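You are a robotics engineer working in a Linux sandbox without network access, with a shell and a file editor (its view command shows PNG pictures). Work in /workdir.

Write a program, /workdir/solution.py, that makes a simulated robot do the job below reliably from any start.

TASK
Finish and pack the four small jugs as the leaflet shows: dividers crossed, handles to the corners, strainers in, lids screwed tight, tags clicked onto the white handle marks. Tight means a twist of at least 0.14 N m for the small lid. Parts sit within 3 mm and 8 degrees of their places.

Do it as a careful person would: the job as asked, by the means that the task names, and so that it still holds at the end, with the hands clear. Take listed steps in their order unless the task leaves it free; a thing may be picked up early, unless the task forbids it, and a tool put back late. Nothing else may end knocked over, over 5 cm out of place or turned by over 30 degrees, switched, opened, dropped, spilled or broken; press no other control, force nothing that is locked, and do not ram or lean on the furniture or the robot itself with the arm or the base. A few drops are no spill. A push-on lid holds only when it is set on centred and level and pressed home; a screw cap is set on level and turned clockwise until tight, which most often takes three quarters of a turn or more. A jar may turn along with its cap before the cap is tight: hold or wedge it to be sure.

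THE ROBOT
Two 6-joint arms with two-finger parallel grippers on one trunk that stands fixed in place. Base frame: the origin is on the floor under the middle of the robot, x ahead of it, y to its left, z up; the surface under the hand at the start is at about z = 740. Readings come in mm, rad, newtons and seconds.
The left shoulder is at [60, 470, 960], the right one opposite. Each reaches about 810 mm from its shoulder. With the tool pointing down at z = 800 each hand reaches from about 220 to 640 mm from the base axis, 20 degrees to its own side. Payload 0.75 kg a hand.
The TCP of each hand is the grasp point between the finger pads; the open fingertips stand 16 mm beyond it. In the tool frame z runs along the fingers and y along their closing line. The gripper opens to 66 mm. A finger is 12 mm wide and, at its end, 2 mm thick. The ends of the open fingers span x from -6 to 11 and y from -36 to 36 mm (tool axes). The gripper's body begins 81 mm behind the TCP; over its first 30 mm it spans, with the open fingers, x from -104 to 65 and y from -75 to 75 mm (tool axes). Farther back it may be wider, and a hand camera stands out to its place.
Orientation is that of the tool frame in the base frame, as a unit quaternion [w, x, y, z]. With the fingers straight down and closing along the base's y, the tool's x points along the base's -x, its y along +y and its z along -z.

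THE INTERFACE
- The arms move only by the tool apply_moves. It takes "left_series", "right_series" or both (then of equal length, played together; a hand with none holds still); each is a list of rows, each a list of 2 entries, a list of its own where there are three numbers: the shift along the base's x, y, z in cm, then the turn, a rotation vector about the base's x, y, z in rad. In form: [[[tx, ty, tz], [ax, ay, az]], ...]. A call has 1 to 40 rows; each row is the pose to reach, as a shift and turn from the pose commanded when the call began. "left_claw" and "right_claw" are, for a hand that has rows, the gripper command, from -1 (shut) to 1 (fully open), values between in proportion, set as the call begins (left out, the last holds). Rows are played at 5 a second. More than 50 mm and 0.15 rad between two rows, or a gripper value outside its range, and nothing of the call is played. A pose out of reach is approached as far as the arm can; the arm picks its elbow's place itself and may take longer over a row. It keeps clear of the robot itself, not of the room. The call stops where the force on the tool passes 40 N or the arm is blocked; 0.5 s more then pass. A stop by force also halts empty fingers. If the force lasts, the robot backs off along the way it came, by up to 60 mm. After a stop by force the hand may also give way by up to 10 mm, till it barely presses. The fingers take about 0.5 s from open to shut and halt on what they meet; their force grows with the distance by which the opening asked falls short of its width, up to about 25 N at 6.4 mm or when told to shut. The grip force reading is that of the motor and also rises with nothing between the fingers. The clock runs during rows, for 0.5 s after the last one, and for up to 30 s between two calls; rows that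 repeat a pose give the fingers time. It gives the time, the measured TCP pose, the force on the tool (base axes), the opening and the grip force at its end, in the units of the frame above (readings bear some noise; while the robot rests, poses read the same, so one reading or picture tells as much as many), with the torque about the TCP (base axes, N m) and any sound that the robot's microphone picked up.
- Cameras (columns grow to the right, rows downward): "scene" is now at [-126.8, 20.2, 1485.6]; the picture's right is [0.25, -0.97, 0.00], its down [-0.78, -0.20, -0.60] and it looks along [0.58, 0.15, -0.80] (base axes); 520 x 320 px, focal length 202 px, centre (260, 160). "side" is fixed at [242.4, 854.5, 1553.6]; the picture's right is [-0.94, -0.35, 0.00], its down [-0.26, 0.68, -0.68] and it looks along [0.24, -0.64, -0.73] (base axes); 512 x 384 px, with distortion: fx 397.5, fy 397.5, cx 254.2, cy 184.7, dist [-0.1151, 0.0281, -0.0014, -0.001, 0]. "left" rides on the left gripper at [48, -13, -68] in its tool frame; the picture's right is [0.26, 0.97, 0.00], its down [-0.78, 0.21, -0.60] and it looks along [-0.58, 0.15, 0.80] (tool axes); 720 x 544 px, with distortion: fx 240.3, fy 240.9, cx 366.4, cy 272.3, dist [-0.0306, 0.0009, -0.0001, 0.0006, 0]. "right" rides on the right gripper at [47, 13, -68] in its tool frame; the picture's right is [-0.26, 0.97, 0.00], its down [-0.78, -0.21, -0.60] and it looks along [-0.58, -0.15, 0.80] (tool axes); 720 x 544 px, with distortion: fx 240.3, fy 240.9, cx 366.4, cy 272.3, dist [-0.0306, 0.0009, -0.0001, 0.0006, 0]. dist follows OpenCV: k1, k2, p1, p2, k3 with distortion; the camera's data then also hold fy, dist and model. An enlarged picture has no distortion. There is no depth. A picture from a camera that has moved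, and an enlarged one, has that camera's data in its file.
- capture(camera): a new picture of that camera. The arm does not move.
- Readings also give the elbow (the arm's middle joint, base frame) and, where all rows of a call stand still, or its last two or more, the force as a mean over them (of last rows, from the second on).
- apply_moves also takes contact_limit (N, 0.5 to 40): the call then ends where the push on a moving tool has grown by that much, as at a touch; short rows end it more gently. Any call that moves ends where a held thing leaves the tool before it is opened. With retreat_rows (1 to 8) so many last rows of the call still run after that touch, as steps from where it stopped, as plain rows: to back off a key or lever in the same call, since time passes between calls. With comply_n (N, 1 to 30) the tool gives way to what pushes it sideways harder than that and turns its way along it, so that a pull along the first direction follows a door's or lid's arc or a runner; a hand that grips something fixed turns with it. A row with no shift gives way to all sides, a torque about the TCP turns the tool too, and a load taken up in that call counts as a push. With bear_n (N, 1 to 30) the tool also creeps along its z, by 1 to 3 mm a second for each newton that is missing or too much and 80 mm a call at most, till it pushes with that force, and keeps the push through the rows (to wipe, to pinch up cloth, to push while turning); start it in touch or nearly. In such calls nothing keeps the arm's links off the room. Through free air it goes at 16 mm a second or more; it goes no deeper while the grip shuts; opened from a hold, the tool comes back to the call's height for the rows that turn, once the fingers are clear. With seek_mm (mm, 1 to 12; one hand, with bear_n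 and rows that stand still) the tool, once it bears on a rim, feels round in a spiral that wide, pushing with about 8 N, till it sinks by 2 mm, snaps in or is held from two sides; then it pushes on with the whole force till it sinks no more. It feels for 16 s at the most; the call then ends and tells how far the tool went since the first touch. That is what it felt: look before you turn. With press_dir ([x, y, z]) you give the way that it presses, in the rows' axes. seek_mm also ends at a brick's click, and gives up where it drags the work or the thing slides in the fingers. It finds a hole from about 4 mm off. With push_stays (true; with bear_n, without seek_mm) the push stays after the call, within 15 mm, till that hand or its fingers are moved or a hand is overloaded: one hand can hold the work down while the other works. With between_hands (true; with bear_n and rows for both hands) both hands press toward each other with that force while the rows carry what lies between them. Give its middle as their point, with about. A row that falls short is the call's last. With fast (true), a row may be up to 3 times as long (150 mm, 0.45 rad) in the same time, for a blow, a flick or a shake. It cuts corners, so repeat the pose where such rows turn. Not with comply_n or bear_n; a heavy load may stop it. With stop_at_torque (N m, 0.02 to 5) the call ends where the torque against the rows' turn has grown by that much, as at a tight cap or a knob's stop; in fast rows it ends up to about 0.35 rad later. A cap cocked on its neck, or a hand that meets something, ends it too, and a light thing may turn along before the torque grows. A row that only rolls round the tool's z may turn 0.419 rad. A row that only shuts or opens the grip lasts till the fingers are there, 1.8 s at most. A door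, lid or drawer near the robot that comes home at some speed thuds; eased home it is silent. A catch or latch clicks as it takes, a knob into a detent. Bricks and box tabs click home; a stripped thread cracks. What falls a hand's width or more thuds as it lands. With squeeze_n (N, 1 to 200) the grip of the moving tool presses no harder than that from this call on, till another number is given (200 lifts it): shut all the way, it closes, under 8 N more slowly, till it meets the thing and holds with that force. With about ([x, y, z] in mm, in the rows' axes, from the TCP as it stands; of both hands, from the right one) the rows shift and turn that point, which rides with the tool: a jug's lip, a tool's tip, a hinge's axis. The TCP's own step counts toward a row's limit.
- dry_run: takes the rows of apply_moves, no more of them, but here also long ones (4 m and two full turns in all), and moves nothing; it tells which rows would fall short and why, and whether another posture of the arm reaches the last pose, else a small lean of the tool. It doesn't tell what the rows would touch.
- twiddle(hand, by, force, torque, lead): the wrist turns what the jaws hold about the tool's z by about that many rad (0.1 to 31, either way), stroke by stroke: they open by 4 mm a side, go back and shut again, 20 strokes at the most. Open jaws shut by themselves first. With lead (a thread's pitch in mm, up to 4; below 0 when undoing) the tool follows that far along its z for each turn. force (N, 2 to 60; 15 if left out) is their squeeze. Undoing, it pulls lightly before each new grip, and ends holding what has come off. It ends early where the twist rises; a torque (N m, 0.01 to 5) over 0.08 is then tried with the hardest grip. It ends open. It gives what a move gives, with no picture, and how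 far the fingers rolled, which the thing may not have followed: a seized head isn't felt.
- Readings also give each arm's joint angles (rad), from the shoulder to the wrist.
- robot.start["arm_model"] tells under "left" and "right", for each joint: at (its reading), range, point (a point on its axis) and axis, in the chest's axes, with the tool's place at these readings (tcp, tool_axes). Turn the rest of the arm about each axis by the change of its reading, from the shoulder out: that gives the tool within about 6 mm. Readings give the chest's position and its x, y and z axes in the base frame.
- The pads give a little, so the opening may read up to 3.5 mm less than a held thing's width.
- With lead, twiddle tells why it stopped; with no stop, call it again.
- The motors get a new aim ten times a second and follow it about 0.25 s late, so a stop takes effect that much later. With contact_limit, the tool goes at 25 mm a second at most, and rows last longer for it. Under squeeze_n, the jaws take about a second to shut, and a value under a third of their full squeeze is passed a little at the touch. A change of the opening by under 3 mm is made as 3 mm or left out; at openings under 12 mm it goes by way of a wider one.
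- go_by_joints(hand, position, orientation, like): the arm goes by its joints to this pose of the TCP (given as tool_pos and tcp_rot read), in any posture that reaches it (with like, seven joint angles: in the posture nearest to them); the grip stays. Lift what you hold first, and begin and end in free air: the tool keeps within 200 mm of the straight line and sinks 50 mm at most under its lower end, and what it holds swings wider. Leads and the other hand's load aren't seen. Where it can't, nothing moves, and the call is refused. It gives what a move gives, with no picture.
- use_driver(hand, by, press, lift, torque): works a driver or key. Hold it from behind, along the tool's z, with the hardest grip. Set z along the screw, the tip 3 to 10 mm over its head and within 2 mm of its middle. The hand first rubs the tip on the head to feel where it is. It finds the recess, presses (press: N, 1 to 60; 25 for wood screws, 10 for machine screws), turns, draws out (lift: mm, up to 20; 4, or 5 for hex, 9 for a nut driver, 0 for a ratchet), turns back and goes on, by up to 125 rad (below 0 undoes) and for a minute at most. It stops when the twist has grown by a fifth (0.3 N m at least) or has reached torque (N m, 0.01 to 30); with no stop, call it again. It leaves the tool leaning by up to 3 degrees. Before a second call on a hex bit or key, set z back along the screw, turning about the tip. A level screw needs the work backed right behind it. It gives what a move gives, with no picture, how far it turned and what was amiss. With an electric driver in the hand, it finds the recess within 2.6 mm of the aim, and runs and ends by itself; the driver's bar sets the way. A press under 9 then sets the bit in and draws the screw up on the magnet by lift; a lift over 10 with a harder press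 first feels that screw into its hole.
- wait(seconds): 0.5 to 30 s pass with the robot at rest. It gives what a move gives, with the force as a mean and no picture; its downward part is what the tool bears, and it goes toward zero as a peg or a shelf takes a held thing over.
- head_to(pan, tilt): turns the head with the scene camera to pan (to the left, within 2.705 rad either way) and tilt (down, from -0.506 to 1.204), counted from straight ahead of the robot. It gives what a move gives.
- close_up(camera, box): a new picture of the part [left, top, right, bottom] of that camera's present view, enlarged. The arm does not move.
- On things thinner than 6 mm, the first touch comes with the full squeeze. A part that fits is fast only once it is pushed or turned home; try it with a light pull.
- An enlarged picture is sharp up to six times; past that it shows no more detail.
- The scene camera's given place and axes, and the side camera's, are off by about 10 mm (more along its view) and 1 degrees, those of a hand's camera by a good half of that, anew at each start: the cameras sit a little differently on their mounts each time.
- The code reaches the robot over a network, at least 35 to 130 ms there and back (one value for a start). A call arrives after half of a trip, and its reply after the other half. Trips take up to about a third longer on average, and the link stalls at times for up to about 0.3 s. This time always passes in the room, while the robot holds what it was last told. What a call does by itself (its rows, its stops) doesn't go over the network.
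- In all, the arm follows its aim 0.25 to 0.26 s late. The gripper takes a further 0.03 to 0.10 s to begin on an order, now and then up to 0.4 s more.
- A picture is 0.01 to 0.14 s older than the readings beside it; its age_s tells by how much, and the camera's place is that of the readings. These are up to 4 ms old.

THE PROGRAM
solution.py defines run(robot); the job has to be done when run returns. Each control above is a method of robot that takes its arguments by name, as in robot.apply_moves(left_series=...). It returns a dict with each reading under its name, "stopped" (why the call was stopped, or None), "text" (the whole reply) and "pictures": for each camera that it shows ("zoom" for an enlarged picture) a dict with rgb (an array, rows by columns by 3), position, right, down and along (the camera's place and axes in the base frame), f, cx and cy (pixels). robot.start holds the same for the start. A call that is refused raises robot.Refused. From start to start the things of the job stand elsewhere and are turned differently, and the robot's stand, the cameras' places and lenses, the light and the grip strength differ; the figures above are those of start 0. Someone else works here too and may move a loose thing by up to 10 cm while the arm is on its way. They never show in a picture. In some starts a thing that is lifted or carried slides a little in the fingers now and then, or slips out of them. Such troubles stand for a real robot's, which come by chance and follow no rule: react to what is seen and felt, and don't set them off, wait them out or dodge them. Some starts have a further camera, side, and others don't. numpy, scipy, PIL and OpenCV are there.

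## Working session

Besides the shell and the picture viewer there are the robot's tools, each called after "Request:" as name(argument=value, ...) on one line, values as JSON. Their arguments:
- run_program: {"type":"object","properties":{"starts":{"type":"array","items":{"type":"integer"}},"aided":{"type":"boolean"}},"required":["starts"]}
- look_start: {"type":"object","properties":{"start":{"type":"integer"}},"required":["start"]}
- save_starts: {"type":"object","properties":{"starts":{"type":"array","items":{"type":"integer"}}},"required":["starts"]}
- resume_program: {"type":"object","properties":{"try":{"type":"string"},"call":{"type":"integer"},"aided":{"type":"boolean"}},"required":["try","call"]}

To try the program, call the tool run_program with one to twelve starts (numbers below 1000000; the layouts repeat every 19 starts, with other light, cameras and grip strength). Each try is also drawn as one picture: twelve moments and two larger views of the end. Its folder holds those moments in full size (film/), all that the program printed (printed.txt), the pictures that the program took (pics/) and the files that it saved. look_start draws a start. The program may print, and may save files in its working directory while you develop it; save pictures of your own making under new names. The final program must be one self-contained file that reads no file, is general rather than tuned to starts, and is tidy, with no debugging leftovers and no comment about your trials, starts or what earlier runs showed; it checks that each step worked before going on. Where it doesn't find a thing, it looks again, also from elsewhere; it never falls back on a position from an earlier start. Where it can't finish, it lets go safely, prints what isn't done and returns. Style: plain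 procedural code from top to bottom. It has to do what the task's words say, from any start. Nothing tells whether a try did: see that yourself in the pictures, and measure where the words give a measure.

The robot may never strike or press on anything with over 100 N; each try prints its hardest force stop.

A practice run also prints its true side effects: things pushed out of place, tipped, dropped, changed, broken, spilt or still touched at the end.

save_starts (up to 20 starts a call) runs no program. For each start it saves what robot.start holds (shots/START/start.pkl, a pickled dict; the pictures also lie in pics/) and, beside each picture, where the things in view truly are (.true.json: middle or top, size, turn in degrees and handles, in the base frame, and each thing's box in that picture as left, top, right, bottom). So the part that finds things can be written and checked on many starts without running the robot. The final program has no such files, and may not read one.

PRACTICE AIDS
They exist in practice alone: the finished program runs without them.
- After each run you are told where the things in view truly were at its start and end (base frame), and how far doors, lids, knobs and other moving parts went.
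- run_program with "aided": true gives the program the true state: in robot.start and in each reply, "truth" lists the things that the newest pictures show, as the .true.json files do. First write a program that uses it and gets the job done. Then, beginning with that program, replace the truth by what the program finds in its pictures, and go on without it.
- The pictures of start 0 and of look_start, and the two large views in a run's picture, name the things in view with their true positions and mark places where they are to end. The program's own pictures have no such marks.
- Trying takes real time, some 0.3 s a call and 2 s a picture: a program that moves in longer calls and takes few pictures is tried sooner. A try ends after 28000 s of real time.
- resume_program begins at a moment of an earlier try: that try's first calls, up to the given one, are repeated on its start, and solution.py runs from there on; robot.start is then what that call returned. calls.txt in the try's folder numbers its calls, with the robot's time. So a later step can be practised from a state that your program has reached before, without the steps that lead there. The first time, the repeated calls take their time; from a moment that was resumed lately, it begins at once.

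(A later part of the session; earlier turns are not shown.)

```bash
cd /workdir && cat src/60_grasp.py src/65_relay.py
```

```text
# ---------------------------------------------------------------- choosing grasps

# For each kind, its width between the fingers and the opening with which they come.
WIDTHS = {"carton": (4, 24), "divider": (3, 22), "cross divider": (3, 22), "jug": (59, 66), "lid": (59, 66),
          "strainer": (42.4, 56), "tag": (21, 34)}
HOVER = 55.0
GENTLE = 14.0                   # N; a harder grip squashes a tag's clip
GIVE = np.radians([0.3, 0.25, 0.3, 1.3, 0.3, 0])        # of each joint, for a load of 1 N m


def pinch(point, yaw, lean, depth, x):
    """The tool's pose that has a point between the pads, so far behind the tips and at the tool's x."""
    return pointing(point, yaw, lean, yaw) @ shift(-x, 0, depth - TIP)


def grasps(kind):
    """The tool's poses for holding a kind, in its frame, each with a cost."""
    leans = (0, 8, -8, 16, -16, 24, 32)
    if "divider" in kind:
        flap = 1 if kind == "divider" else -1
        spots = [((x * end, 0, CARD_HEIGHT - 8), 0, x / 30) for x in (28, 50, 75, 98) for end in (1, -1)]
        spots += [((end * (CARD_LENGTH - CARD_HALF), end * flap * 17, CARD_HEIGHT - 8), 90, 4) for end in (1, -1)]
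        depth = 12
    elif kind == "carton":
        middle, leans, depth = (INNER + OUTER) / 2, (0, 12, -12), 12
        spots = [((-middle, y, WALL_TOP - 8), 90, 0) for y in range(-90, 91, 30)]
        spots += [((x, middle, WALL_TOP - 8), 0, 0) for x in range(-90, 91, 30)]
    elif kind == "jug":
        spots, depth = [((0, 0, RIM - 18), yaw, abs(yaw) / 20) for yaw in (0, 15, -15, 30, -30)], 12
    elif kind == "lid":
        spots, depth = [((0, 0, CAP_LOW + 7.5), yaw, abs(yaw) / 40) for yaw in (0, 25, -25, 50, -50)], 3.5
    elif kind == "strainer":
        spots, depth = [((0, 0, STRAINER_TOP - 1), yaw, 0) for yaw in range(0, 180, 30)], 5
    else:
        spots, depth = [((0, 0, -5), 0, 0)], 4
    return [(pinch(point, yaw + flip, lean, depth, 0 if kind == "lid" and not lean else PAD), cost + abs(lean) / 10)
            for point, yaw, cost in spots for flip in (0, 180) for lean in leans]


def reach_cost(hand, pose, rise):
    """How awkward a pose is for the arm, also when raised; infinite where it is out of reach."""
    spare = min(leeway(hand, pose), leeway(hand, shift(z=rise) @ pose))
    return np.inf if spare < 0 else max(0, 16 - spare) / 6


def room_cost(hand, pose, opening, tree):
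    free = min(clearance(tree, hand_dots(hand, shift(z=z) @ pose, opening)) for z in (0, 25))
    return np.inf if free < 3.5 else max(0, 14 - free) / 3


def best_grasp(hand, thing, start, goals, rise, extra=lambda grasp: 0):
    """The cheapest way for a hand to take a thing from a pose to one of the goals: cost, grasp and goal.

    rise: from how high above it the goal is approached; extra: a grasp's further cost.
    The cost is infinite where there is no way.
    """
    width, opening = WIDTHS[thing["kind"]]
    tree = obstacles(hand, thing, *[lid for lid in things("lid") if lid["on"] is thing])
    options, best = [], (np.inf, None, None)
    for grasp, cost in grasps(thing["kind"]):
        cost += reach_cost(hand, start @ grasp, 35) + extra(grasp)
        if cost < np.inf:
            ends = sorted((reach_cost(hand, goal @ grasp, rise), k) for k, goal in enumerate(goals))
            options.append((cost, grasp, ends))
    for cost, grasp, ends in sorted(options, key=lambda option: option[0] + option[2][0][0]):
        if cost + ends[0][0] >= best[0]:
            break
        cost += room_cost(hand, start @ grasp, opening, tree)
        for end, k in ends:
            if cost + end < best[0]:
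                total = cost + end + room_cost(hand, goals[k] @ grasp, min(opening, width + 8), tree)
                best = min(best, (total, grasp, goals[k]), key=lambda option: option[0])
    return best


# ---------------------------------------------------------------- picking up and setting down

def bear(hand, pose, push, point=(0, 0, 0)):
    """Aims the tool at a pose, and strains its soft joints so that a point of it pushes with about that force (N)."""
    joints = joints_for(hand, pose)
    strain = GIVE * (jacobian(hand, joints, carry(pose, point))[:3].T @ push) / 1000
    world[hand]["way"] = np.zeros(6)
    aim = command(hand, joints + strain, np.zeros(6))
    return drive(hand, line(world[hand]["aim"], aim, 8) + [aim])


def held_up(hand):
    """Whether the tool stays where it is under a light push downward."""
    start, joints = tool(hand)[2, 3], joints_now(hand)
    for _ in range(3):
        if force(hand)[2] > 8:
            break
        play(hand, [shift(z=-3) @ world[hand]["aim"]] * 2)
        if start - tool(hand)[2, 3] > 1.5:
            learn(hand, joints_now(hand) - joints)
            return False
    return True


def lower(hand, pose, point=(0, 0, 0), step=10.0, beyond=0.0):
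    """Goes down to a pose, or so many mm beyond, in corrected steps; gives the height that is left.

    Where it is held up, the arm eases off and stays.
    """
    arm = world[hand]
    for _ in range(30):
        height, bands = tool(hand)[2, 3] - pose[2, 3], (arm["bias"].copy(), arm["way"].copy())
        if height + beyond < 1.5:
            break
        down = min(step, height + beyond, max(4.0, height - 1) if beyond else step)
        down = height + beyond if height + beyond - down < 3 else down
        servo(hand, shift(z=height - down) @ pose, point, max(2.0, 0.4 * down))
        lagging = height - (tool(hand)[2, 3] - pose[2, 3]) < 0.3 * down and down > 3
        if force(hand)[2] > 15 or (lagging and held_up(hand)):
            height = tool(hand)[2, 3] - pose[2, 3]
            arm["bias"], arm["way"] = bands
            drive(hand, [command(hand, joints_now(hand), arm["way"])])
            return height
        if down < 3:
            break
    return tool(hand)[2, 3] - pose[2, 3]


def fits_grip(hand, thing):
    """Whether the fingers' opening is that of a hold on the thing."""
    return gap(hand) > 0.7 and abs(gap(hand) - WIDTHS[thing["kind"]][0] + 1.5) < 3.5


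def shut_on(hand, thing, grasp):
    """Shuts the fingers; tells whether they hold the thing."""
    grip(hand, 0, squeeze_n=GENTLE if thing["kind"] == "tag" else 200)
    if not fits_grip(hand, thing):
        return False
    if holder(thing):
        world[holder(thing)]["held"] = None
    world[hand]["held"] = thing
    held = inverse(tool(hand)) @ thing["pose"]
    thing["grasp"] = shift(y=-carry(held @ grasp, (PAD, 0, TIP))[1]) @ held
    return True


def close_on(hand, thing, grasp):
    """Brings the fingers round a thing and shuts them; False if it was elsewhere or is not held."""
    opening = WIDTHS[thing["kind"]][1]
    sunk = TOPS[thing["kind"]][0] - carry(grasp, (PAD, 0, TIP))[2]
    travel(hand, above(hand, thing["pose"] @ grasp, sunk + HOVER), opening)
    if not in_place(hand, thing, 9):
        return False
    go(hand, above(hand, thing["pose"] @ grasp, sunk + 20), 15)
    if not in_place(hand, thing, 4):
        return False
    for _ in range(3):
        servo(hand, shift(z=sunk + 10) @ thing["pose"] @ grasp)
        settle(hand, shift(z=sunk + 7) @ thing["pose"] @ grasp, 1.3)
        left = lower(hand, thing["pose"] @ grasp)
        trace("AT", thing["kind"], between(thing["pose"] @ grasp, tool(hand)))  # DBG
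        if left > -(3 if thing["kind"] in ("lid", "tag") else 6):
            break
        go(hand, above(hand, thing["pose"] @ grasp, sunk + 25), 8)
    if left < 4 and shut_on(hand, thing, grasp):
        return True
    grip(hand, opening)
    go(hand, above(hand, tool(hand), sunk + HOVER), 15)
    return False


def let_go(hand, opening, rise):
    """Opens the fingers and draws them straight up."""
    thing, world[hand]["held"] = world[hand]["held"], None
    if thing:
        relocate(thing, standing(*thing["pose"][:3, 3], yaw_of(thing["pose"])))
    if grip(hand, opening) < opening - 3:
        go(hand, shift(z=6) @ tool(hand))
        grip(hand, opening)
    go(hand, above(hand, tool(hand), rise), 8)


def holding(hand, pose):
    """The tool's pose that has the held thing at a pose."""
    return pose @ inverse(world[hand]["held"]["grasp"])


def pick(hand, thing, plan):
    """Takes a thing up with the grasp that the plan gives, and gives the plan's goal."""
    for _ in range(6):
        cost, grasp, goal = plan()
        if cost == np.inf:
            break
        trace("PICK", hand, thing["kind"], float(cost), grasp[:3, 3], "lean", float(tilt_of(grasp)), "yaw", float(yaw_of(grasp)))  # DBG
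        if close_on(hand, thing, grasp):
            thing["from"] = thing["pose"] if thing["pose"][2, 3] < TABLE + TOPS[thing["kind"]][1] + 12 else thing["from"]
            return goal
    raise Trouble("the %s hand could not take a %s" % (hand, thing["kind"]))


# ---------------------------------------------------------------- bringing small parts to the left hand

HANDY = 6.0                     # the highest cost of a grasp that the left hand takes without help
TAG_RISE = 68.0                 # from so high above its place, a tag's disc passes over the rail or a handle


def stages(thing):
    """Free places that both arms reach."""
    if thing["kind"] == "tag":
        rail = things("rail")[0]["pose"]
        poses = [rail @ standing(x, 0, CLIP, yaw) for x in range(-88, -31, 14) for yaw in (0, 180)]
    else:
        poses = [standing(x, y, thing["pose"][2, 3], 0) for x in range(305, 420, 20) for y in range(-60, 41, 20)]
    others = cKDTree(np.concatenate([carry(other["pose"], DOTS[other["kind"]]) for other in world["things"]
                                     if other is not thing and other["kind"] != "rail"]))
    free = [pose for pose in poses if others.query(carry(pose, LOAD_DOTS[thing["kind"]]))[0].min() > 14]
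    return sorted(free, key=lambda pose: pose[0, 3] + 2 * abs(pose[1, 3] + 25))[:12]


def hover(hand, pose_of, support=None):
    """Carries the held thing to a pose that hangs on its hold and on its support, and looks at both there."""
    for _ in range(4):
        travel(hand, within_reach(hand, holding(hand, pose_of())))
        if not check_hold(hand):
            raise Trouble("the %s is not in the hand" % world[hand]["held"]["kind"])
        if support is None or in_place(hand, support):
            return


def set_down(hand, pose):
    """Sets the held thing down at a pose: a tag on the rail, anything else on the table."""
    thing = world[hand]["held"]
    if thing["kind"] == "tag":
        rail = things("rail")[0]
        local = inverse(rail["pose"]) @ pose
        local[2, 3], rail["pose"][2, 3] = CLIP, thing["from"][2, 3] - CLIP
        hang(hand, thing, rail, local)
        pose = rail["pose"] @ local
    else:
        hover(hand, lambda: shift(z=35) @ pose)
        foot = thing["grasp"][:3, 3]
        settle(hand, holding(hand, shift(z=28) @ pose), 3.0, foot)
        lower(hand, holding(hand, pose), foot)
    relocate(thing, shift(z=pose[2, 3] - thing["pose"][2, 3]) @ thing["pose"])
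    let_go(hand, WIDTHS[thing["kind"]][1], 50)


def relay_plan(thing, stage):
    yaws, rise = ((0,), TAG_RISE + 20) if thing["kind"] == "tag" else (range(0, 360, 45), 35)
    return best_grasp("right", thing, thing["pose"], [stage @ turn("z", yaw) for yaw in yaws], rise)


def lift(hand):
    """Lifts the held thing off the table, or a tag off the rail."""
    go(hand, above(hand, tool(hand), TAG_RISE if world[hand]["held"]["kind"] == "tag" else 30), 10)


def bring_near(thing, stage):
    """The right hand sets a thing down where the left one can take it."""
    stage = pick("right", thing, lambda: relay_plan(thing, stage))
    lift("right")
    set_down("right", stage)
    in_place("right", thing)
    rest("right")


def fetch(kind, goals, rise, extra=lambda grasp: 0):
    """The left hand takes the handiest loose thing of a kind for one of the goals; gives the thing and that goal."""
    def plan(thing, start):
        return best_grasp("left", thing, start, goals(), rise, extra)

    thing = world["left"]["held"]
    if thing:
        return thing, min(goals(), key=lambda goal: reach_cost("left", holding("left", goal), rise))
    loose = sorted((one for one in things(kind) if one["on"] is None), key=lambda one: -one["pose"][1, 3])
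    cost, thing = min(((plan(one, one["pose"])[0], one) for one in loose), key=lambda option: option[0])
    trace("PLAN", kind, thing["pose"][:3, 3], float(cost))  # DBG
    if cost > HANDY:
        relays = [(plan(one, stage)[0] + 0.3 * k, one, stage) for k, one in enumerate(loose) for stage in stages(one)]
        for relayed, one, stage in sorted(relays, key=lambda option: option[0]):
            if relayed + 2 >= cost:
                break
            rest("left")
            if relay_plan(one, stage)[0] < np.inf:
                thing = one
                bring_near(thing, stage)
                break
    goal = pick("left", thing, lambda: plan(thing, thing["pose"]))
    lift("left")
    return thing, goal
```

```bash
cd /workdir && cat src/70_dividers.py src/72_jugs.py src/74_strainers.py src/78_tags.py src/90_job.py
```

```text
# ---------------------------------------------------------------- dividers

def divider_cells(divider):
    first = -90 if divider["kind"] == "divider" else 0
    return [standing(0, 0, FLOOR, first + flip) for flip in (0, 180)]


def fetch_divider(divider):
    """The right hand takes a divider by one end and passes it to the left one, which holds it near its middle."""
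    meetings = [standing(340, 30, 885, yaw) for yaw in (90, -90)]

    def by_near_end(grasp):
        pads = carry(grasp, (PAD, 0, 4))
        return 0 if abs(pads[0]) > 90 and carry(divider["pose"], pads)[1] < divider["pose"][1, 3] else np.inf

    def left_plan():
        places = [the_carton()["pose"] @ cell for cell in divider_cells(divider)]
        return best_grasp("left", divider, divider["pose"], places, 110)

    if not holder(divider):
        pick("right", divider, lambda: best_grasp("right", divider, divider["pose"], meetings, 0, by_near_end))
        lift("right")
    hover("right", lambda: min(meetings, key=lambda pose: holding("right", pose)[1, 3]))
    place = pick("left", divider, left_plan)
    divider["cell"] = min(divider_cells(divider), key=lambda cell: np.abs(the_carton()["pose"] @ cell - place).sum())
    let_go("right", 24, 45)
    rest("right")


def insert_divider(divider):
    """One lower corner goes in first and pushes its wall a little toward the left arm; then the other one follows."""
    rim = WALL_TOP - FLOOR
    end = np.sign(carry(inverse(place_of(divider)), world["left"]["shoulder"])[0])
    corner = shift(end * CARD_LENGTH)

    def posed(along, height, tilt):
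        return place_of(divider) @ shift(end * along, 0, height) @ corner @ turn("y", end * tilt) @ inverse(corner)

    def past_wall():
        return (inverse(posed(0, rim - 10, 5)) @ divider["pose"] @ corner)[0, 3] - end * (INNER - 1)

    for _ in range(3):
        hover("left", lambda: posed(-8, rim + 25, 5), the_carton())
        foot = divider["grasp"][:3, 3]
        settle("left", holding("left", posed(-8, rim + 10, 5)), 1.2, foot)
        left = lower("left", holding("left", posed(-8, rim - 10, 5)), foot) + rim - 10
        if left < rim - 5:
            settle("left", holding("left", posed(7, rim - 10, 5)), 1.5, foot, 3)
            trace("PAST", float(past_wall()))  # DBG
            relocate(the_carton(), shift(*past_wall() * place_of(divider)[:3, 0]) @ the_carton()["pose"])
            if not spot("left", the_carton(), 14):
                raise Trouble("the carton is not to be seen")
            trace("PAST", float(past_wall()))  # DBG
            divider["grasp"] = divider["grasp"] @ shift(-past_wall())
            settle("left", holding("left", posed(1, rim - 10, 5)), 1.0, foot, 3)
            servo("left", holding("left", posed(1, rim - 12, 2.5)), foot)
            servo("left", holding("left", posed(1, rim - 14, 0)), foot)
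            look("left")  # DBG
            left = lower("left", holding("left", posed(0, 0, 0)), foot, 14, 6)
        check_hold("left")
        trace("LEFT", float(left), between(place_of(divider), divider["pose"]))  # DBG
        if max(left, (divider["pose"] - place_of(divider))[2, 3]) < 6 and tilt_of(divider["pose"]) < 4:
            release_in_carton(divider)
            return
        go("left", above("left", tool("left"), rim + 25 - left), 10)
    raise Trouble("a divider does not go down into the carton")


def put_divider(divider):
    if divider["on"] is None:
        if holder(divider) != "left":
            fetch_divider(divider)
        insert_divider(divider)
    centre(divider, 2.4)


# ---------------------------------------------------------------- jugs

def jug_in(cell):
    return next((jug for jug in things("jug") if jug["on"] and jug["cell"] is cell), None)


def insert_jug(cell):
    """Takes the handiest loose jug and lets it down into a cell, with its handle to the corner."""
    rim, jug = WALL_TOP - FLOOR, world["left"]["held"]
    if jug is None:
        loose = [jug for jug in things("jug") if jug["on"] is None]
        for jug in loose:
            jug["cell"] = cell
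        jug = min(loose, key=lambda jug: plan_in_carton(jug)[0])
        pick("left", jug, lambda: plan_in_carton(jug))
        lift("left")
        check_hold("left")
    hover("left", lambda: place_of(jug) @ shift(3.5, 0, rim + 22), the_carton())
    foot = jug["grasp"][:3, 3]
    settle("left", holding("left", place_of(jug) @ shift(3.5, 0, rim + 8)), 2.0, foot)
    if lower("left", holding("left", place_of(jug) @ shift(3.5, 0, 20)), foot, 16) > 12:
        raise Trouble("a jug does not go down into its cell")
    check_hold("left")
    spot("left", the_carton())
    stand(jug)


def put_jug(cell):
    if jug_in(cell) is None:
        insert_jug(cell)
    centre(jug_in(cell), 2.0)


# ---------------------------------------------------------------- strainers

def part_of(jug, kind):
    return next((part for part in things(kind) if part["on"] is jug), None)


def insert_strainer(jug):
    """The strainer's body is led into the neck; its flange is let go just over the rim."""
    strainer, goal = fetch("strainer", lambda: [jug["pose"] @ standing(0, 0, SEAT + 33, yaw) for yaw in range(0, 360, 30)], 35)
    yaw = yaw_of(inverse(jug["pose"]) @ goal)

    def posed(z):
        return jug["pose"] @ standing(0, 0, z, yaw)

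    for _ in range(3):
        hover("left", lambda: posed(RIM + 14), jug)
        foot = strainer["grasp"][:3, 3]
        release = RIM + 4 - carry(inverse(strainer["grasp"]), finger_section(0))[:, 2].min()
        settle("left", holding("left", posed(NECK + 10)), 1.0, foot, level=7)
        left = lower("left", holding("left", posed(release)), foot)
        trace("LEFT", float(left), between(posed(release), strainer["pose"]))  # DBG
        if left < 12:
            let_go("left", 52, 45)
            strainer["pose"], strainer["on"] = posed(SEAT), jug
            return
        go("left", above("left", tool("left"), 25), 8)
    raise Trouble("a strainer does not go into its jug")


def put_strainer(cell):
    jug = jug_in(cell)
    if part_of(jug, "strainer") is None:
        insert_strainer(jug)
    strainer = part_of(jug, "strainer")
    in_place("left", jug)
    seat = strainer["pose"]
    seen = spot("left", strainer)
    trace("RESULT", between(seat, strainer["pose"]), float(seen))  # DBG
    off, strainer["pose"] = between(seat, strainer["pose"]), seat
    if not seen or np.linalg.norm(off[:3]) > 4:
        raise Trouble("a strainer does not sit in its jug")


# ---------------------------------------------------------------- tags

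TAG_PLACE = shift(MARK[0], 0, MARK[2] + CLIP)
ASTRIDE = 6.5                   # below this height over its place, both legs of a tag's clip are beside the bar
BETWEEN_LEGS = 14.5             # held up above this height, it stands on its long leg, below it on its short one


def push_down(hand, pose, newtons):
    """Pushes the held tag down in short, corrected steps till it snaps or that force is felt; gives the height left."""
    arm, tag = world[hand], world[hand]["held"]
    top, bands = tag["grasp"][:3, 3], (arm["bias"].copy(), arm["way"].copy())
    for _ in range(16):
        height = (tag["pose"] - pose)[2, 3]
        servo(hand, holding(hand, shift(z=height - (4.0 if force(hand)[2] < 8 else 2.8)) @ pose), top, 1.5)
        trace("PUSH", force(hand), (inverse(pose) @ tag["pose"])[:3, 3], world["snapped"])  # DBG
        if world["snapped"] or force(hand)[2] > newtons or (tag["pose"] - pose)[2, 3] < -4:
            break
    arm["bias"], arm["way"] = bands
    bear(hand, tool(hand), -2 * UP, top)
    return (tag["pose"] - pose)[2, 3]


def hang(hand, tag, support, local):
    """Hangs the held tag astride the rail or a jug's handle; its disc goes down beside that first, clear of the lid."""
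    on_jug = support["kind"] == "jug"

    def posed(height, aside):
        return support["pose"] @ local @ shift(-max(0, aside) * on_jug, -aside, height)

    hover(hand, lambda: posed(TAG_RISE, 9), support)
    world["snapped"], aside = False, -0.4
    for _ in range(5):
        if lower(hand, holding(hand, posed(29, 6)), step=18) > 6:
            break
        if not (check_hold(hand) and spot(hand, support)):
            raise Trouble("the tag or the %s is not to be seen" % support["kind"])
        legs = carry(tag["grasp"], (0, 0, -14))
        servo(hand, holding(hand, posed(23, 1)), legs)
        settle(hand, holding(hand, posed(18, aside)), 0.9, legs, 4)
        look(hand, bounds(tag, tag["pose"], 10))  # DBG
        left = push_down(hand, posed(0, aside), 8)
        if left < ASTRIDE or world["snapped"]:
            return
        aside += 1.7 if left > BETWEEN_LEGS else -1.7
        look(hand, bounds(tag, tag["pose"], 10))  # DBG
        go(hand, holding(hand, posed(31, 4)), 8)
    raise Trouble("a tag does not go on the %s" % support["kind"])


def hang_on_jug():
    """Hangs the handiest loose tag on one of the jugs that have none."""
    bare = [jug for jug in things("jug") if part_of(jug, "tag") is None]
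    draw_carton_near()
    tag, goal = fetch("tag", lambda: [jug["pose"] @ TAG_PLACE @ shift(z=12) for jug in bare], TAG_RISE - 12)
    jug = min(bare, key=lambda jug: np.linalg.norm((jug["pose"] @ TAG_PLACE - goal)[:3, 3]))
    hang("left", tag, jug, TAG_PLACE)
    tag["on"], tag["fast"] = jug, world["snapped"]
    return tag


def click_home(tag):
    """Pushes a tag that hangs on a handle till it snaps: on the mark first, then farther out and in."""
    if not holder(tag):
        pick("left", tag, lambda: best_grasp("left", tag, tag["pose"], [tag["pose"]], 20))
    grip("left", 0, squeeze_n=200)
    start = tag["on"]["pose"] @ TAG_PLACE
    for along in (0, -4, 4, -8, 8):
        height = (tag["pose"] - start)[2, 3]
        settle("left", holding("left", start @ shift(along, 0, height + 1)), 1.5, tag["grasp"][:3, 3], 4)
        push_down("left", start @ shift(along, 0, min(0, height)), 24)
        tag["fast"] = world["snapped"]
        if tag["fast"]:
            return
    raise Trouble("a tag does not click")


def put_tag(count):
    """Sees to it that so many tags have clicked on."""
    if sum(tag.get("fast", False) for tag in things("tag")) >= count:
        return
    tag = next((tag for tag in things("tag") if tag["on"] and not tag["fast"]), None) or hang_on_jug()
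    if not tag["fast"]:
        click_home(tag)
    jug = tag["on"]
    trace("HOME", (inverse(jug["pose"] @ TAG_PLACE) @ tag["pose"])[:3, 3])  # DBG
    let_go("left", WIDTHS["tag"][1], 50)
    tag["pose"] = jug["pose"] @ TAG_PLACE
    in_place("left", jug)
    trace("RESULT", "jug", between(place_of(jug), jug["pose"]), "TRUE", true_tag(tag))  # DBG


# ---------------------------------------------------------------- the job

def recover():
    """Sees what the hands still hold, lifts them clear, and looks for what they have lost."""
    lost = []
    for hand in HANDS:
        world["reply"] = world["robot"].wait(seconds=0.5)
        thing = world[hand]["held"]
        if thing and not fits_grip(hand, thing):
            world[hand]["held"] = None
            lost.append((hand, thing))
        elif thing and thing["kind"] == "lid" and thing["on"]:
            release_lid(thing)
        elif thing and (thing["kind"] == "carton" or thing["on"]):
            let_go(hand, WIDTHS[thing["kind"]][1], 60)
        if world[hand]["held"] is None and gap(hand) < 20:
            grip(hand, 24)
        go(hand, clear_above(hand, tool(hand)), 10)
    for hand, thing in lost:
        if thing["on"] is None:
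            relocate(thing, standing(*thing["pose"][:2, 3], TABLE + TOPS[thing["kind"]][1], yaw_of(thing["pose"])))
            in_place(hand, thing)
    thing = world["right"]["held"]
    if thing and "divider" not in thing["kind"]:
        set_down("right", thing["from"])
    if world["right"]["held"] is None:
        rest("right")


def attempt(step, *arguments):
    """Does a step; after a trouble it puts the arms in order and tries again, three times in all."""
    for tries in range(3):
        try:
            if tries:
                recover()
            return step(*arguments)
        except Trouble as trouble:
            print("Trouble:", trouble)
            trace("TROUBLE", trouble)  # DBG
    raise Trouble("three tries have failed")


def leave():
    """Sets down what the hands hold, and takes them away from the work."""
    for hand in HANDS:
        try:
            thing = world[hand]["held"]
            if thing:
                set_down(hand, thing["from"])
            rest(hand)
        except Trouble as trouble:
            print("Trouble:", trouble)


def steps():
    """The steps of the job in their order: what each one is called, its function and its arguments."""
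    def each(name, step, arguments=CELLS):
        return [("%s %d" % (name, k + 1), step, argument) for k, argument in enumerate(arguments)]

    return ([("finding the parts", lambda: take_stock(calibrate())),
             ("carton within reach", draw_carton_near),
             ("divider", lambda: put_divider(things("divider")[0])),
             ("cross divider", lambda: put_divider(things("cross divider")[0])),
             ("carton within reach", draw_carton_near)]
            + each("jug", put_jug) + each("strainer", put_strainer) + each("lid", put_lid)
            + each("tag", put_tag, (1, 2, 3, 4)) + each("last look at jug", lambda cell: centre(jug_in(cell), 2.0)))


def run(robot):
    set_up(robot)
    to_do = steps()
    try:
        while to_do:
            attempt(*to_do[0][1:])
            to_do.pop(0)
    except (Trouble, robot.Refused) as trouble:
        print("Stopped: %s. Not done: %s." % (trouble, ", ".join(step[0] for step in to_do)))
    leave()
```

```bash
cd /workdir && cat src/30_edges.py src/40_shapes.py
```

```text
# ---------------------------------------------------------------- fitting outlines to pictures

# For each kind of edge, the ways in which the colour inside may differ from that outside.
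BRIGHTER, YELLOWER, GREYER = (0.58, 0.58, 0.58), (0.15, 0.65, -0.75), (-0.75, 0.45, 0.48)
DARKER, REDDER, BLUER = (-0.58, -0.58, -0.58), (0.8, -0.45, -0.4), (-0.1, -0.6, 0.8)
EDGE_KINDS = {"dark": (DARKER, DARKER), "bright": (BRIGHTER, BRIGHTER), "card": (YELLOWER, YELLOWER),
              "card top": (BRIGHTER, YELLOWER), "grey": (GREYER, GREYER), "grey top": (BRIGHTER, GREYER),
              "pink": ((0.8, 0.4, 0.45), BLUER), "red": (REDDER, REDDER), "any": (BRIGHTER, DARKER),
              "yellow": ((0.5, 0.35, -0.8), YELLOWER)}


def edge(points, along, outward, kind):
    """Rows of an outline: point, direction, the way out of the thing, and the two colour steps."""
    points = np.atleast_2d(points)
    return np.column_stack([np.broadcast_to(part, points.shape)
                            for part in (points, along, outward, *EDGE_KINDS[kind])])


def segment(start, end, outward, kind, spacing):
    start, end = np.array(start, float), np.array(end, float)
    count = max(1, int(round(np.linalg.norm(end - start) / spacing)))
    return edge(start + np.outer((np.arange(count) + 0.5) / count, end - start), unit(end - start), outward, kind)


def polygon(corners, kind, spacing, outward=1):
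    """The edges of a level face whose corners go round anticlockwise."""
    corners = np.array(corners, float)
    return np.concatenate([segment(a, b, outward * unit(np.cross(b - a, UP)), kind, spacing)
                           for a, b in zip(corners, np.roll(corners, -1, 0))])


def rectangle(x, y, z):
    return [(x[0], y[0], z), (x[1], y[0], z), (x[1], y[1], z), (x[0], y[1], z)]


def radial(degrees):
    angles = np.radians(np.atleast_1d(degrees))
    return np.column_stack([np.cos(angles), np.sin(angles), 0 * angles])


def circle(radius, z, degrees, kind, outward=(1, 0)):
    """Points of a level circle; outward is given as its radial and upward part."""
    out = radial(degrees)
    return edge(radius * out + z * UP, np.cross(UP, out), outward[0] * out + outward[1] * UP, kind)


def flanks(profile, eye, kind, spacing):
    """The two side outlines of a turned shape, given as (z, radius) pairs."""
    profile = np.array(profile, float)
    z = np.arange(profile[0, 0] + spacing / 2, profile[-1, 0], spacing)
    radius = np.interp(z, *profile.T)
    slope = (np.interp(z + 1, *profile.T) - np.interp(z - 1, *profile.T)) / 2
    cosine = (radius + slope * (eye[2] - z)) / max(np.hypot(*eye[:2]), 1e-3)
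    shown = np.abs(cosine) < 0.97
    z, radius, slope = z[shown, None], radius[shown, None], slope[shown, None]
    rows = []
    for side in (1, -1):
        out = radial(np.degrees(np.arctan2(eye[1], eye[0]) + side * np.arccos(cosine[shown])))
        points, normal = radius * out + z * UP, out - slope * UP
        rows.append(edge(points, unit(np.cross(normal, points - eye)), normal, kind))
    return np.concatenate(rows)


def moved(pose, rows):
    return np.column_stack([carry(pose, rows[:, :3]), rows[:, 3:6] @ pose[:3, :3].T,
                            rows[:, 6:9] @ pose[:3, :3].T, rows[:, 9:]])


def hull(points):
    """A convex solid: its planes, the corners of its faces, and the middle and radius of a ball round it."""
    skin = ConvexHull(np.array(points, float))
    middle = (skin.min_bound + skin.max_bound) / 2
    return (np.unique(skin.equations.round(4), axis=0), skin.points[skin.simplices], middle,
            np.linalg.norm(skin.points - middle, axis=1).max())


def dotted(solids, spacing):
    """Points all over the surfaces of solids."""
    faces = np.concatenate([solid[1] for solid in solids])
    dots = [faces.reshape(-1, 3)]
    for face in faces:
        count = int(1.5 * np.linalg.norm(face - np.roll(face, 1, 0), axis=1).max() / spacing) + 1
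        a, b = np.array(np.triu_indices(count + 1)) / count
        dots.append(np.c_[a, b - a, 1 - b] @ face)
    dots = np.concatenate(dots)
    return dots[np.unique((dots / spacing).round() @ (1, 1e3, 1e6), return_index=True)[1]]


def box(low, high):
    return hull(list(itertools.product(*zip(low, high))))


def turned(*profile, angles=range(0, 360, 20)):
    """A convex solid with a profile of (z, radius) pairs."""
    return hull(np.concatenate([radius * radial(angles) + z * UP for z, radius in profile]))


def blocked(solids, pose, eye, points, grown):
    """Which lines of sight meet one of the solids, these being grown by so many mm."""
    eye, way = carry(inverse(pose), eye), (points - eye) @ pose[:3, :3]
    length = np.sqrt(np.einsum("ij,ij->i", way, way))
    hit = np.zeros(len(points), bool)
    for planes, _, middle, radius in solids:
        near = (way @ (middle - eye) / length) ** 2 > (middle - eye) @ (middle - eye) - (radius + 2) ** 2
        if near.any():
            closing = planes[:, :3] @ way[near].T + 1e-9
            crossing = (grown - planes[:, :3] @ eye - planes[:, 3])[:, None] / closing
            enter = np.where(closing < 0, crossing, 0).max(0)
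            hit[near] |= enter < np.minimum(np.where(closing > 0, crossing, 1).min(0), 1 - 0.5 / length[near])
    return hit


def pose_in(view, thing):
    """Where a thing was when the picture was taken; a held thing rides with its hand."""
    for hand in HANDS:
        if world[hand]["held"] is thing:
            return view["tools"][hand] @ thing["grasp"]
    return thing["pose"]


def in_sight(view, thing, pose, points):
    """Which points of a thing are in the picture, and hidden neither by things nor by the fingers."""
    eye = view["pose"][:3, 3]
    pixels = project(view, points)
    shown = ((pixels > 4) & (pixels < view["size"] - 5)).all(1)
    if thing["kind"] == "fingers":
        return shown
    for other in world["things"]:
        if other is not thing:
            shown &= ~blocked(SOLIDS[other["kind"]], pose_in(view, other), eye, points, -0.3)
    for hand in HANDS:
        for solids, place in hand_solids(view["tools"][hand], view["gaps"][hand], hand != view["camera"]):
            shown &= ~blocked(solids, place, eye, points, 0.5)
    return shown & ~blocked(SOLIDS[thing["kind"]], pose, eye, points, -0.8)


def drawn(view, thing, pose):
    """The part of a thing's outline that shows in a view, in the thing's own frame; a jug's includes its tight lid."""
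    eye = carry(inverse(pose), view["pose"][:3, 3])
    rows = finger_outline(view["gaps"][view["camera"]]) if thing["kind"] == "fingers" else OUTLINES[thing["kind"]](eye)
    rows = rows[in_sight(view, thing, pose, carry(pose, rows[:, :3]))]
    for lid in world["things"]:
        if lid["on"] is thing and lid.get("tight"):
            seat = inverse(thing["pose"]) @ lid["pose"]
            rows = np.r_[rows, moved(seat, drawn(view, lid, pose @ seat))]
    return rows


def in_picture(view, rows):
    """Pixels of an outline, and the directions in the picture that lead out of the thing."""
    pixels = project(view, rows[:, :3])
    along = unit(project(view, rows[:, :3] + 0.2 * rows[:, 3:6]) - pixels)
    across = along[:, ::-1] * [1, -1]
    outward = project(view, rows[:, :3] + 0.2 * rows[:, 6:9]) - pixels
    return pixels, across * np.where((across * outward).sum(1, keepdims=True) < 0, -1, 1)


def colour_slopes(view, blur):
    """How the colours change to the right and downward, relative to the brightness around."""
    if view.get("blur") != blur:
        rgb = view["rgb"].astype(np.float32)
        level = cv2.GaussianBlur(rgb.mean(2), (0, 0), 6 + 2 * blur)[..., None] + 40
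        rgb = cv2.GaussianBlur(rgb, (0, 0), blur)
        view["slopes"] = [cv2.Sobel(rgb, -1, dx, 1 - dx) * ((0.6 + blur) / 4) / level for dx in (1, 0)]
        view["blur"] = blur
    return view["slopes"]


def slopes_at(view, pixels, blur):
    where = np.nan_to_num(pixels, nan=-9).astype(np.float32)
    return [cv2.remap(slope, where, None, cv2.INTER_LINEAR) for slope in colour_slopes(view, blur)]


def edge_strength(view, pixels, across, rows, blur):
    """For pixels (outline point, trial, 2), the size of a colour step of the right kind and direction."""
    right, down = slopes_at(view, pixels, blur)
    x, y = across[..., :1].astype(np.float32), across[..., 1:].astype(np.float32)
    step, sideways = -(right * x + down * y), right * y - down * x
    size = np.sqrt((step ** 2).sum(-1))
    kind = (step @ rows[:, 9:].reshape(-1, 2, 3).transpose(0, 2, 1).astype(np.float32)).max(-1)
    straight = size ** 2 / (size ** 2 + (sideways ** 2).sum(-1) + 1e-5)
    return size, np.clip(5 * (kind / (size + 1e-4) - 0.1), 0, 1) * straight ** 2


def nearest_edges(view, rows, reach):
    """For each outline point, how far out (pixels) the best fitting edge lies, and how sure that is."""
    pixels, across = in_picture(view, rows)
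    offsets = np.arange(-np.ceil(reach) - 1, np.ceil(reach) + 1.1, 0.5)
    size, fitting = edge_strength(view, pixels[:, None] + offsets[:, None] * across[:, None], across[:, None], rows, 0.8)
    peak = (size[:, 2:-2] >= size[:, 1:-3]) & (size[:, 2:-2] > size[:, 3:-1])
    sure = (fitting * np.clip((size - 0.02) / (size + 0.05), 0, 1))[:, 2:-2] * peak
    best = (sure * np.exp(-(offsets[2:-2] / reach) ** 2)).argmax(1)
    each = np.arange(len(rows))
    before, at, after = (size[each, best + k] for k in (0, 2, 4))
    finer = np.clip(0.5 * (before - after) / np.minimum(before - 2 * at + after, -1e-6), -0.5, 0.5)
    return pixels, across, offsets[best + 2] + finer, sure[each, best]


def fit(views, thing, spread, reach=4.0):
    """Fits a thing's pose to the edges in the views.

    spread: how unsure its shift (mm) and turn (degrees) are; reach: how far to look for edges (mm).
    Gives the nudge, its information matrix and the share of the outline that was found.
    """
    prior = np.diag(np.array(spread, float) ** -2)
    nudge = np.zeros(6)
    for share in (1, 1, 0.7, 0.5, 0.35, 0.25, 0.2, 0.2):
        matches = []
        for view in views:
            pose = nudged(pose_in(view, thing), nudge)
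            rows = drawn(view, thing, pose)
            if len(rows) > 3:
                scale = view["focus"][0] / np.median(np.linalg.norm(carry(pose, rows[:, :3]) - view["pose"][:3, 3], axis=1))
                near = max(reach * share * scale, 1.5, 0.6 * scale)
                pixels, across, offset, sure = nearest_edges(view, moved(pose, rows), near)
                steps = [project(view, carry(nudged(pose, 0.1 * one), rows[:, :3])) for one in np.eye(6)]
                slope = np.nan_to_num(np.column_stack([((step - pixels) * across).sum(1) / 0.1 for step in steps]))
                matches.append(np.column_stack([slope, offset, sure, np.full((len(rows), 2), (near, max(0.5, 0.25 * scale)))]))
        if not matches:
            return np.zeros(6), 0 * prior, 0.0
        slope, (offset, sure, near, noise) = np.concatenate(matches)[:, :6], np.concatenate(matches)[:, 6:].T
        change = np.zeros(6)
        for narrowing in (1, 0.6, 0.4, 0.4):
            weight = 0.3 * sure / noise ** 2 / (1 + ((offset - slope @ change) / (narrowing * near)) ** 2) ** 2
            information = slope.T * weight @ slope
            change = np.linalg.solve(information + prior, slope.T @ (weight * offset) - prior @ nudge)
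        nudge += change
    found = (sure > 0.15) & (np.abs(offset - slope @ change) < 0.7 * near)
    trace("fit", thing["kind"], [v.get("n") for v in views], nudge, "sd", np.sqrt(np.diag(np.linalg.inv(information + prior))), "found %d/%d" % (found.sum(), len(found)))  # DBG
    return nudge, information, found.sum() / max(len(found), 15)


def scores(view, thing, pose, shifts, blur):
    """How well the outline fits when the pose is shifted by each of the shifts."""
    rows = moved(pose, drawn(view, thing, pose))
    if len(rows) < 8:
        return np.zeros(len(shifts))
    rows = rows[::len(rows) // 100 + 1]
    across = in_picture(view, rows)[1]
    size, fitting = edge_strength(view, project(view, rows[:, None, :3] + shifts), across[:, None], rows, blur)
    return (fitting * size / (size + 0.12)).sum(0) / max(len(rows), 20)


def search(views, thing, reach, yaws=(0,), step=1.5):
    """The nudge within reach (mm) and the given turns that fits a thing's outline best, and its score."""
    grid = np.arange(-np.ceil(reach / step), np.ceil(reach / step) + 1) * step
    shifts = np.array([(x, y, 0) for x in grid for y in grid if np.hypot(x, y) <= reach + step / 2])
    best = (np.zeros(6), -1.0)
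    for yaw in yaws:
        total = 0
        for view in views:
            pose = pose_in(view, thing) @ turn("z", yaw)
            scale = view["focus"][0] / np.linalg.norm(pose[:3, 3] - view["pose"][:3, 3])
            total = total + scores(view, thing, pose, shifts, max(0.8, round(0.4 * step * scale)))
        total = total / len(views) * (1 - 0.1 * (shifts ** 2).sum(1) / reach ** 2)
        if total.max() > best[1]:
            best = (np.r_[shifts[total.argmax()], 0, 0, yaw], total.max())
    trace("search", thing["kind"], best[0], float(best[1]))  # DBG
    return best


# ---------------------------------------------------------------- shapes

TIP = 16.0                      # the fingertips' z in the tool's frame
PAD_BACK, PAD_FRONT = -1.55, 8.4
PAD = (PAD_BACK + PAD_FRONT) / 2


def finger_section(depth):
    """The corners of the left finger at a depth behind its tip, with the fingers shut."""
    return [(x, y, TIP - depth) for x in (PAD_BACK - 0.356 * depth, PAD_FRONT + 0.2 * depth)
            for y in (0.1 * depth, 1.9 + 0.443 * depth)]


FINGER_CORNERS = (finger_section(0) + finger_section(62),
                  finger_section(34) + finger_section(62) + [(x, y, z) for x, z in ((26, -32), (26, -48), (20, -81), (-22, -81))
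                                                             for y in (7, 32)])
FINGER = {side: [hull(np.array(corners) * (1, side, 1)) for corners in FINGER_CORNERS] for side in (1, -1)}
HAND_BODY = (((-35, -75, -111), (35, 75, -81)), ((-104, -25, -135), (-35, 25, -85)), ((30, -28, -90), (68, 28, -56)),
             ((-45, -45, -230), (45, 45, -111)))
BODY = [box(*corners) for corners in HAND_BODY]


def hand_solids(pose, opening, whole):
    return [(FINGER[side], pose @ shift(y=side * opening / 2)) for side in (1, -1)] + [(BODY, pose)] * whole


def finger_outline(opening):
    rows = []
    for side in (1, -1):
        near, far, farther = ((np.array(finger_section(depth)) + (0, opening / 2, 0)) * (1, side, 1) for depth in (0, 28, 50))
        rows += [segment(near[3], far[3], (0.3, side, 0.3), "dark", 2), segment(near[0], farther[0], (-1, -side, 0), "dark", 3),
                 segment(near[0], near[2], (0, -side, 1), "dark", 1.5)]
    return np.concatenate(rows)


def facing(eye, half, step):
    """Angles round a turned shape on the side toward the eye."""
    return np.degrees(np.arctan2(eye[1], eye[0])) + np.arange(-half, half + 1, step)


# Each thing has its origin in the middle of its foot; a tag and the rail have it in the middle of their top.
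OUTER, INNER, WALL_TOP, FLOOR = 125.5, 121.5, 100.0, 4.0
CARD_LENGTH, CARD_HEIGHT, CARD_HALF, FLAP = 120.0, 90.0, 1.5, 28.0
RIM, NECK, SEAT, MARK, CELL = 172.3, 157.5, 105.2, (-52.0, 0.0, 169.6), 53.8
JUG_BODY = ((0, 41), (7, 43.4), (30, 44), (50, 43.9), (70, 43.3), (90, 42), (110, 38.9), (132, 31.3))
SPOUT = ((26.5, 13.9), (35, 7.9), (43.6, 0))
CAP_LOW, CAP_TOP, STRAINER_TOP, CLIP = 13.4, 26.0, 54.0, 2.5
LEVER = [(3.9, 5.7, 29.5), (-32, 7.1, 31), (-41, 5.8, 31), (-43.9, 3, 31)]
LEVER += [(x, -y, z) for x, y, z in LEVER[::-1]]
CLIP_HALF = 3.9
CLIP_PROFILE = np.array([(10.5, 0), (10.5, -15.1), (8.45, -15.1), (8.45, -CLIP), (-8.45, -CLIP), (-8.45, -20.3),
                         (-10.5, -20.3), (-10.5, 0)])


def carton_outline(eye):
    rows = [polygon(rectangle((-OUTER, OUTER), (-OUTER, OUTER), WALL_TOP), "card top", 7),
            polygon(rectangle((-INNER, INNER), (-INNER, INNER), WALL_TOP), "bright", 7, -1)]
    for out in radial((0, 90, 180, 270)):
        if eye @ out > OUTER + 30:
            along = OUTER * np.cross(UP, out)
            rows.append(segment(OUTER * out - along, OUTER * out + along, -UP, "card", 14))
    return np.concatenate(rows)


def divider_outline(flap, eye):
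    """flap: the side (1 or -1) to which the flap at +x is folded; 1 has its slot above, -1 below."""
    rows = []
    for end in (1, -1):
        x, inner, y = end * CARD_LENGTH, end * (CARD_LENGTH - 2 * CARD_HALF), end * flap
        for side in (1, -1):
            rows.append(segment((6 * end, side * CARD_HALF, CARD_HEIGHT), (inner, side * CARD_HALF, CARD_HEIGHT),
                                (0, side, 0), "card top", 5))
            if side * eye[1] > 20:
                rows.append(segment((6 * end, side * CARD_HALF, 0), (inner, side * CARD_HALF, 0), -UP, "any", 8))
        if flap > 0:
            rows.append(segment((5.5 * end, -1, CARD_HEIGHT), (5.5 * end, 1, CARD_HEIGHT), (-end, 0, 0), "card top", 0.4))
        else:
            near = np.copysign(CARD_HALF, eye[1])
            rows.append(segment((2 * end, near, 8), (2 * end, near, 44), (-end, 0, 0), "bright", 4))
        corners = ((x, -y * CARD_HALF), (x, y * FLAP), (inner, y * FLAP), (inner, y * CARD_HALF))
        for a, b, out in zip(corners, corners[1:], ((end, 0, 0), (0, y, 0), (-end, 0, 0))):
            rows.append(segment((*a, CARD_HEIGHT), (*b, CARD_HEIGHT), out, "card top", 2.5))
        for corner, first, second in zip(corners, ((0, -y), (end, 0), (0, y)), ((end, 0), (0, y), (-end, 0))):
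            shows = np.array([first, second]) @ (eye[:2] - corner) > 0
            if shows[0] != shows[1]:
                rows.append(segment((*corner, 3), (*corner, CARD_HEIGHT - 3), (*np.add(first, second), 0), "any", 6))
    return np.concatenate(rows)


def divider_solids(flap):
    return [box((-CARD_LENGTH, -CARD_HALF, 0), (CARD_LENGTH, CARD_HALF, CARD_HEIGHT))] + [
        box((end * (CARD_LENGTH - 2 * CARD_HALF), 0, 0), (end * CARD_LENGTH, end * flap * FLAP, CARD_HEIGHT))
        for end in (1, -1)]


def jug_outline(eye):
    angles, near = np.arange(0, 360, 8.0), facing(eye, 64, 8)
    rows = [circle(29.3, RIM, angles[(angles > 30) & (angles < 330) & (abs(angles - 180) > 16)], "grey top"),
            circle(22.8, RIM, angles[5:-4], "bright", (-1, 0)), circle(15.3, NECK, angles[::2], "dark"),
            flanks(((141, 29.5), (169, 29.5)), eye, "grey", 5), flanks(JUG_BODY[1:], eye, "pink", 6),
            circle(30.4, 132.4, near, "pink", (0, 1)), circle(43.4, 7, near, "pink", (0, -1)),
            polygon(rectangle((-56.5, -47.4), (-6.35, 6.35), MARK[2]), "bright", 3)]
    for side in (1, -1):
        rows += [segment((a[0], a[1] * side, RIM), (b[0], b[1] * side, RIM), (0.6, 0.8 * side, 0), "grey top", 2)
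                 for a, b in zip(SPOUT, SPOUT[1:])]
        rows.append(segment((-32, 7 * side, 167), (-64, 7 * side, 167), (0, side, 0), "grey top", 3))
        if abs(eye[1]) < 0.3 * abs(eye[0] + 79):
            rows.append(segment((-79, 7 * side, 65), (-79, 7 * side, 145), (0, side, 0), "grey", 8))
    return np.concatenate(rows)


def lid_outline(eye):
    angles = np.arange(0, 360, 8.0)
    rows = [circle(29.5, CAP_TOP, angles[abs(angles - 180) > 20], "bright"), polygon(LEVER, "grey", 2.5),
            flanks(((CAP_LOW + 1, 29.5), (CAP_TOP - 2, 29.5)), eye, "red", 3), flanks(((1, 22.2), (12, 22.2)), eye, "grey", 3)]
    if eye[2] < np.hypot(*eye[:2]):
        rows.append(circle(29.5, CAP_LOW, facing(eye, 64, 8), "red", (0, -1)))
    return np.concatenate(rows)


def strainer_outline(eye):
    angles = np.arange(0, 360, 10.0)
    return np.concatenate([circle(21.2, STRAINER_TOP, angles, "any"), circle(12.7, STRAINER_TOP, angles[::2], "any"),
                           flanks(((4, 13.8), (46, 13.8)), eye, "grey", 3)])


def tag_outline(eye):
    """The clip's edges that stand against what lies behind it, and the disc if its face shows."""
    rows, ends = [], np.roll(CLIP_PROFILE, -1, 0)
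    normals = unit((ends - CLIP_PROFILE)[:, ::-1] * (-1, 1))
    shown = ((eye[1:] - CLIP_PROFILE) * normals).sum(1) > 0
    for k, (a, b) in enumerate(zip(CLIP_PROFILE, ends)):
        for x in (CLIP_HALF, -CLIP_HALF):
            if (eye[0] / x > 1) != shown[k]:
                rows.append(segment((x, *a), (x, *b), (x / CLIP_HALF, *normals[k]), "yellow", 1.2))
        if shown[k] != shown[k - 1] and a[1] != -CLIP:
            rows.append(segment((-CLIP_HALF, *a), (CLIP_HALF, *a), (0, *(normals[k] + normals[k - 1])), "yellow", 1.2))
    if eye[1] < -30:
        out = radial(np.arange(110, 431, 10))[:, (0, 2, 1)]
        rows.append(edge(18 * out + (0, -10.4, -37.1), np.cross(out, (0, 1, 0)), out, "any"))
    return np.concatenate(rows)


def rail_outline(eye):
    return np.concatenate([polygon(rectangle((-123, 123), (-7, 7), 0), "grey top", 5)])


OUTLINES = {"carton": carton_outline, "divider": lambda eye: divider_outline(1, eye),
            "cross divider": lambda eye: divider_outline(-1, eye), "jug": jug_outline, "lid": lid_outline,
            "strainer": strainer_outline, "tag": tag_outline, "rail": rail_outline}
SOLIDS = {"carton": [hull(carry(turn("z", angle), list(itertools.product((INNER, OUTER), (-OUTER, OUTER), (0, WALL_TOP)))))
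                     for angle in (0, 90, 180, 270)],
          "divider": divider_solids(1), "cross divider": divider_solids(-1),
          "jug": [turned(*JUG_BODY[1::2], (0, 42)), turned((132, 29.5), (156, 29.5)), box((-84, -7, 58), (-74.5, 7, 152)),
                  hull([(x, y, z) for x, z in ((-28, 169), (-65, 169), (-79, 162), (-84, 150), (-28, 152)) for y in (7, -7)]),
                  hull([(44, 0, RIM), (26, 13, RIM), (26, -13, RIM), (28, 0, 152)])]
                 + [turned((156, 26), (156, 29.3), (RIM, 26), (RIM, 29.3), angles=(a, a + 20, a + 40)) for a in range(0, 360, 40)],
          "lid": [turned((0, 22.2), (CAP_LOW, 22.2)), turned((CAP_LOW, 29.5), (CAP_TOP, 29.5)), box((-43.9, -6, 27), (3.9, 6, 30.5))],
          "strainer": [turned((0, 12), (3, 13.8), (52, 13.8)), turned((52.3, 21.2), (STRAINER_TOP, 21.2))],
          "tag": [box((-3.9, -10.5, -CLIP), (3.9, 10.5, 0)), box((-3.9, -10.5, -20.3), (3.9, -8.45, 0)),
                  box((-3.9, 8.45, -15.1), (3.9, 10.5, 0)),
                  hull([(18 * x, y, 18 * z - 37.1) for x, z, _ in radial(range(0, 360, 30)) for y in (-10.4, -8.5)])],
          "rail": [box((-123, -7, -9), (123, 7, 0))] + [box((110 * end, -9, -66), (128 * end, 9, -9)) for end in (1, -1)]}
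# The height of each kind's top face above its origin, and of its origin above the table at the start.
TOPS = {"carton": (WALL_TOP, 0), "divider": (CARD_HEIGHT, 0), "cross divider": (CARD_HEIGHT, 0), "jug": (RIM, 0),
        "lid": (CAP_TOP, 0), "strainer": (STRAINER_TOP, 0), "tag": (0, 68.0), "rail": (0, 68.0 - CLIP)}
```

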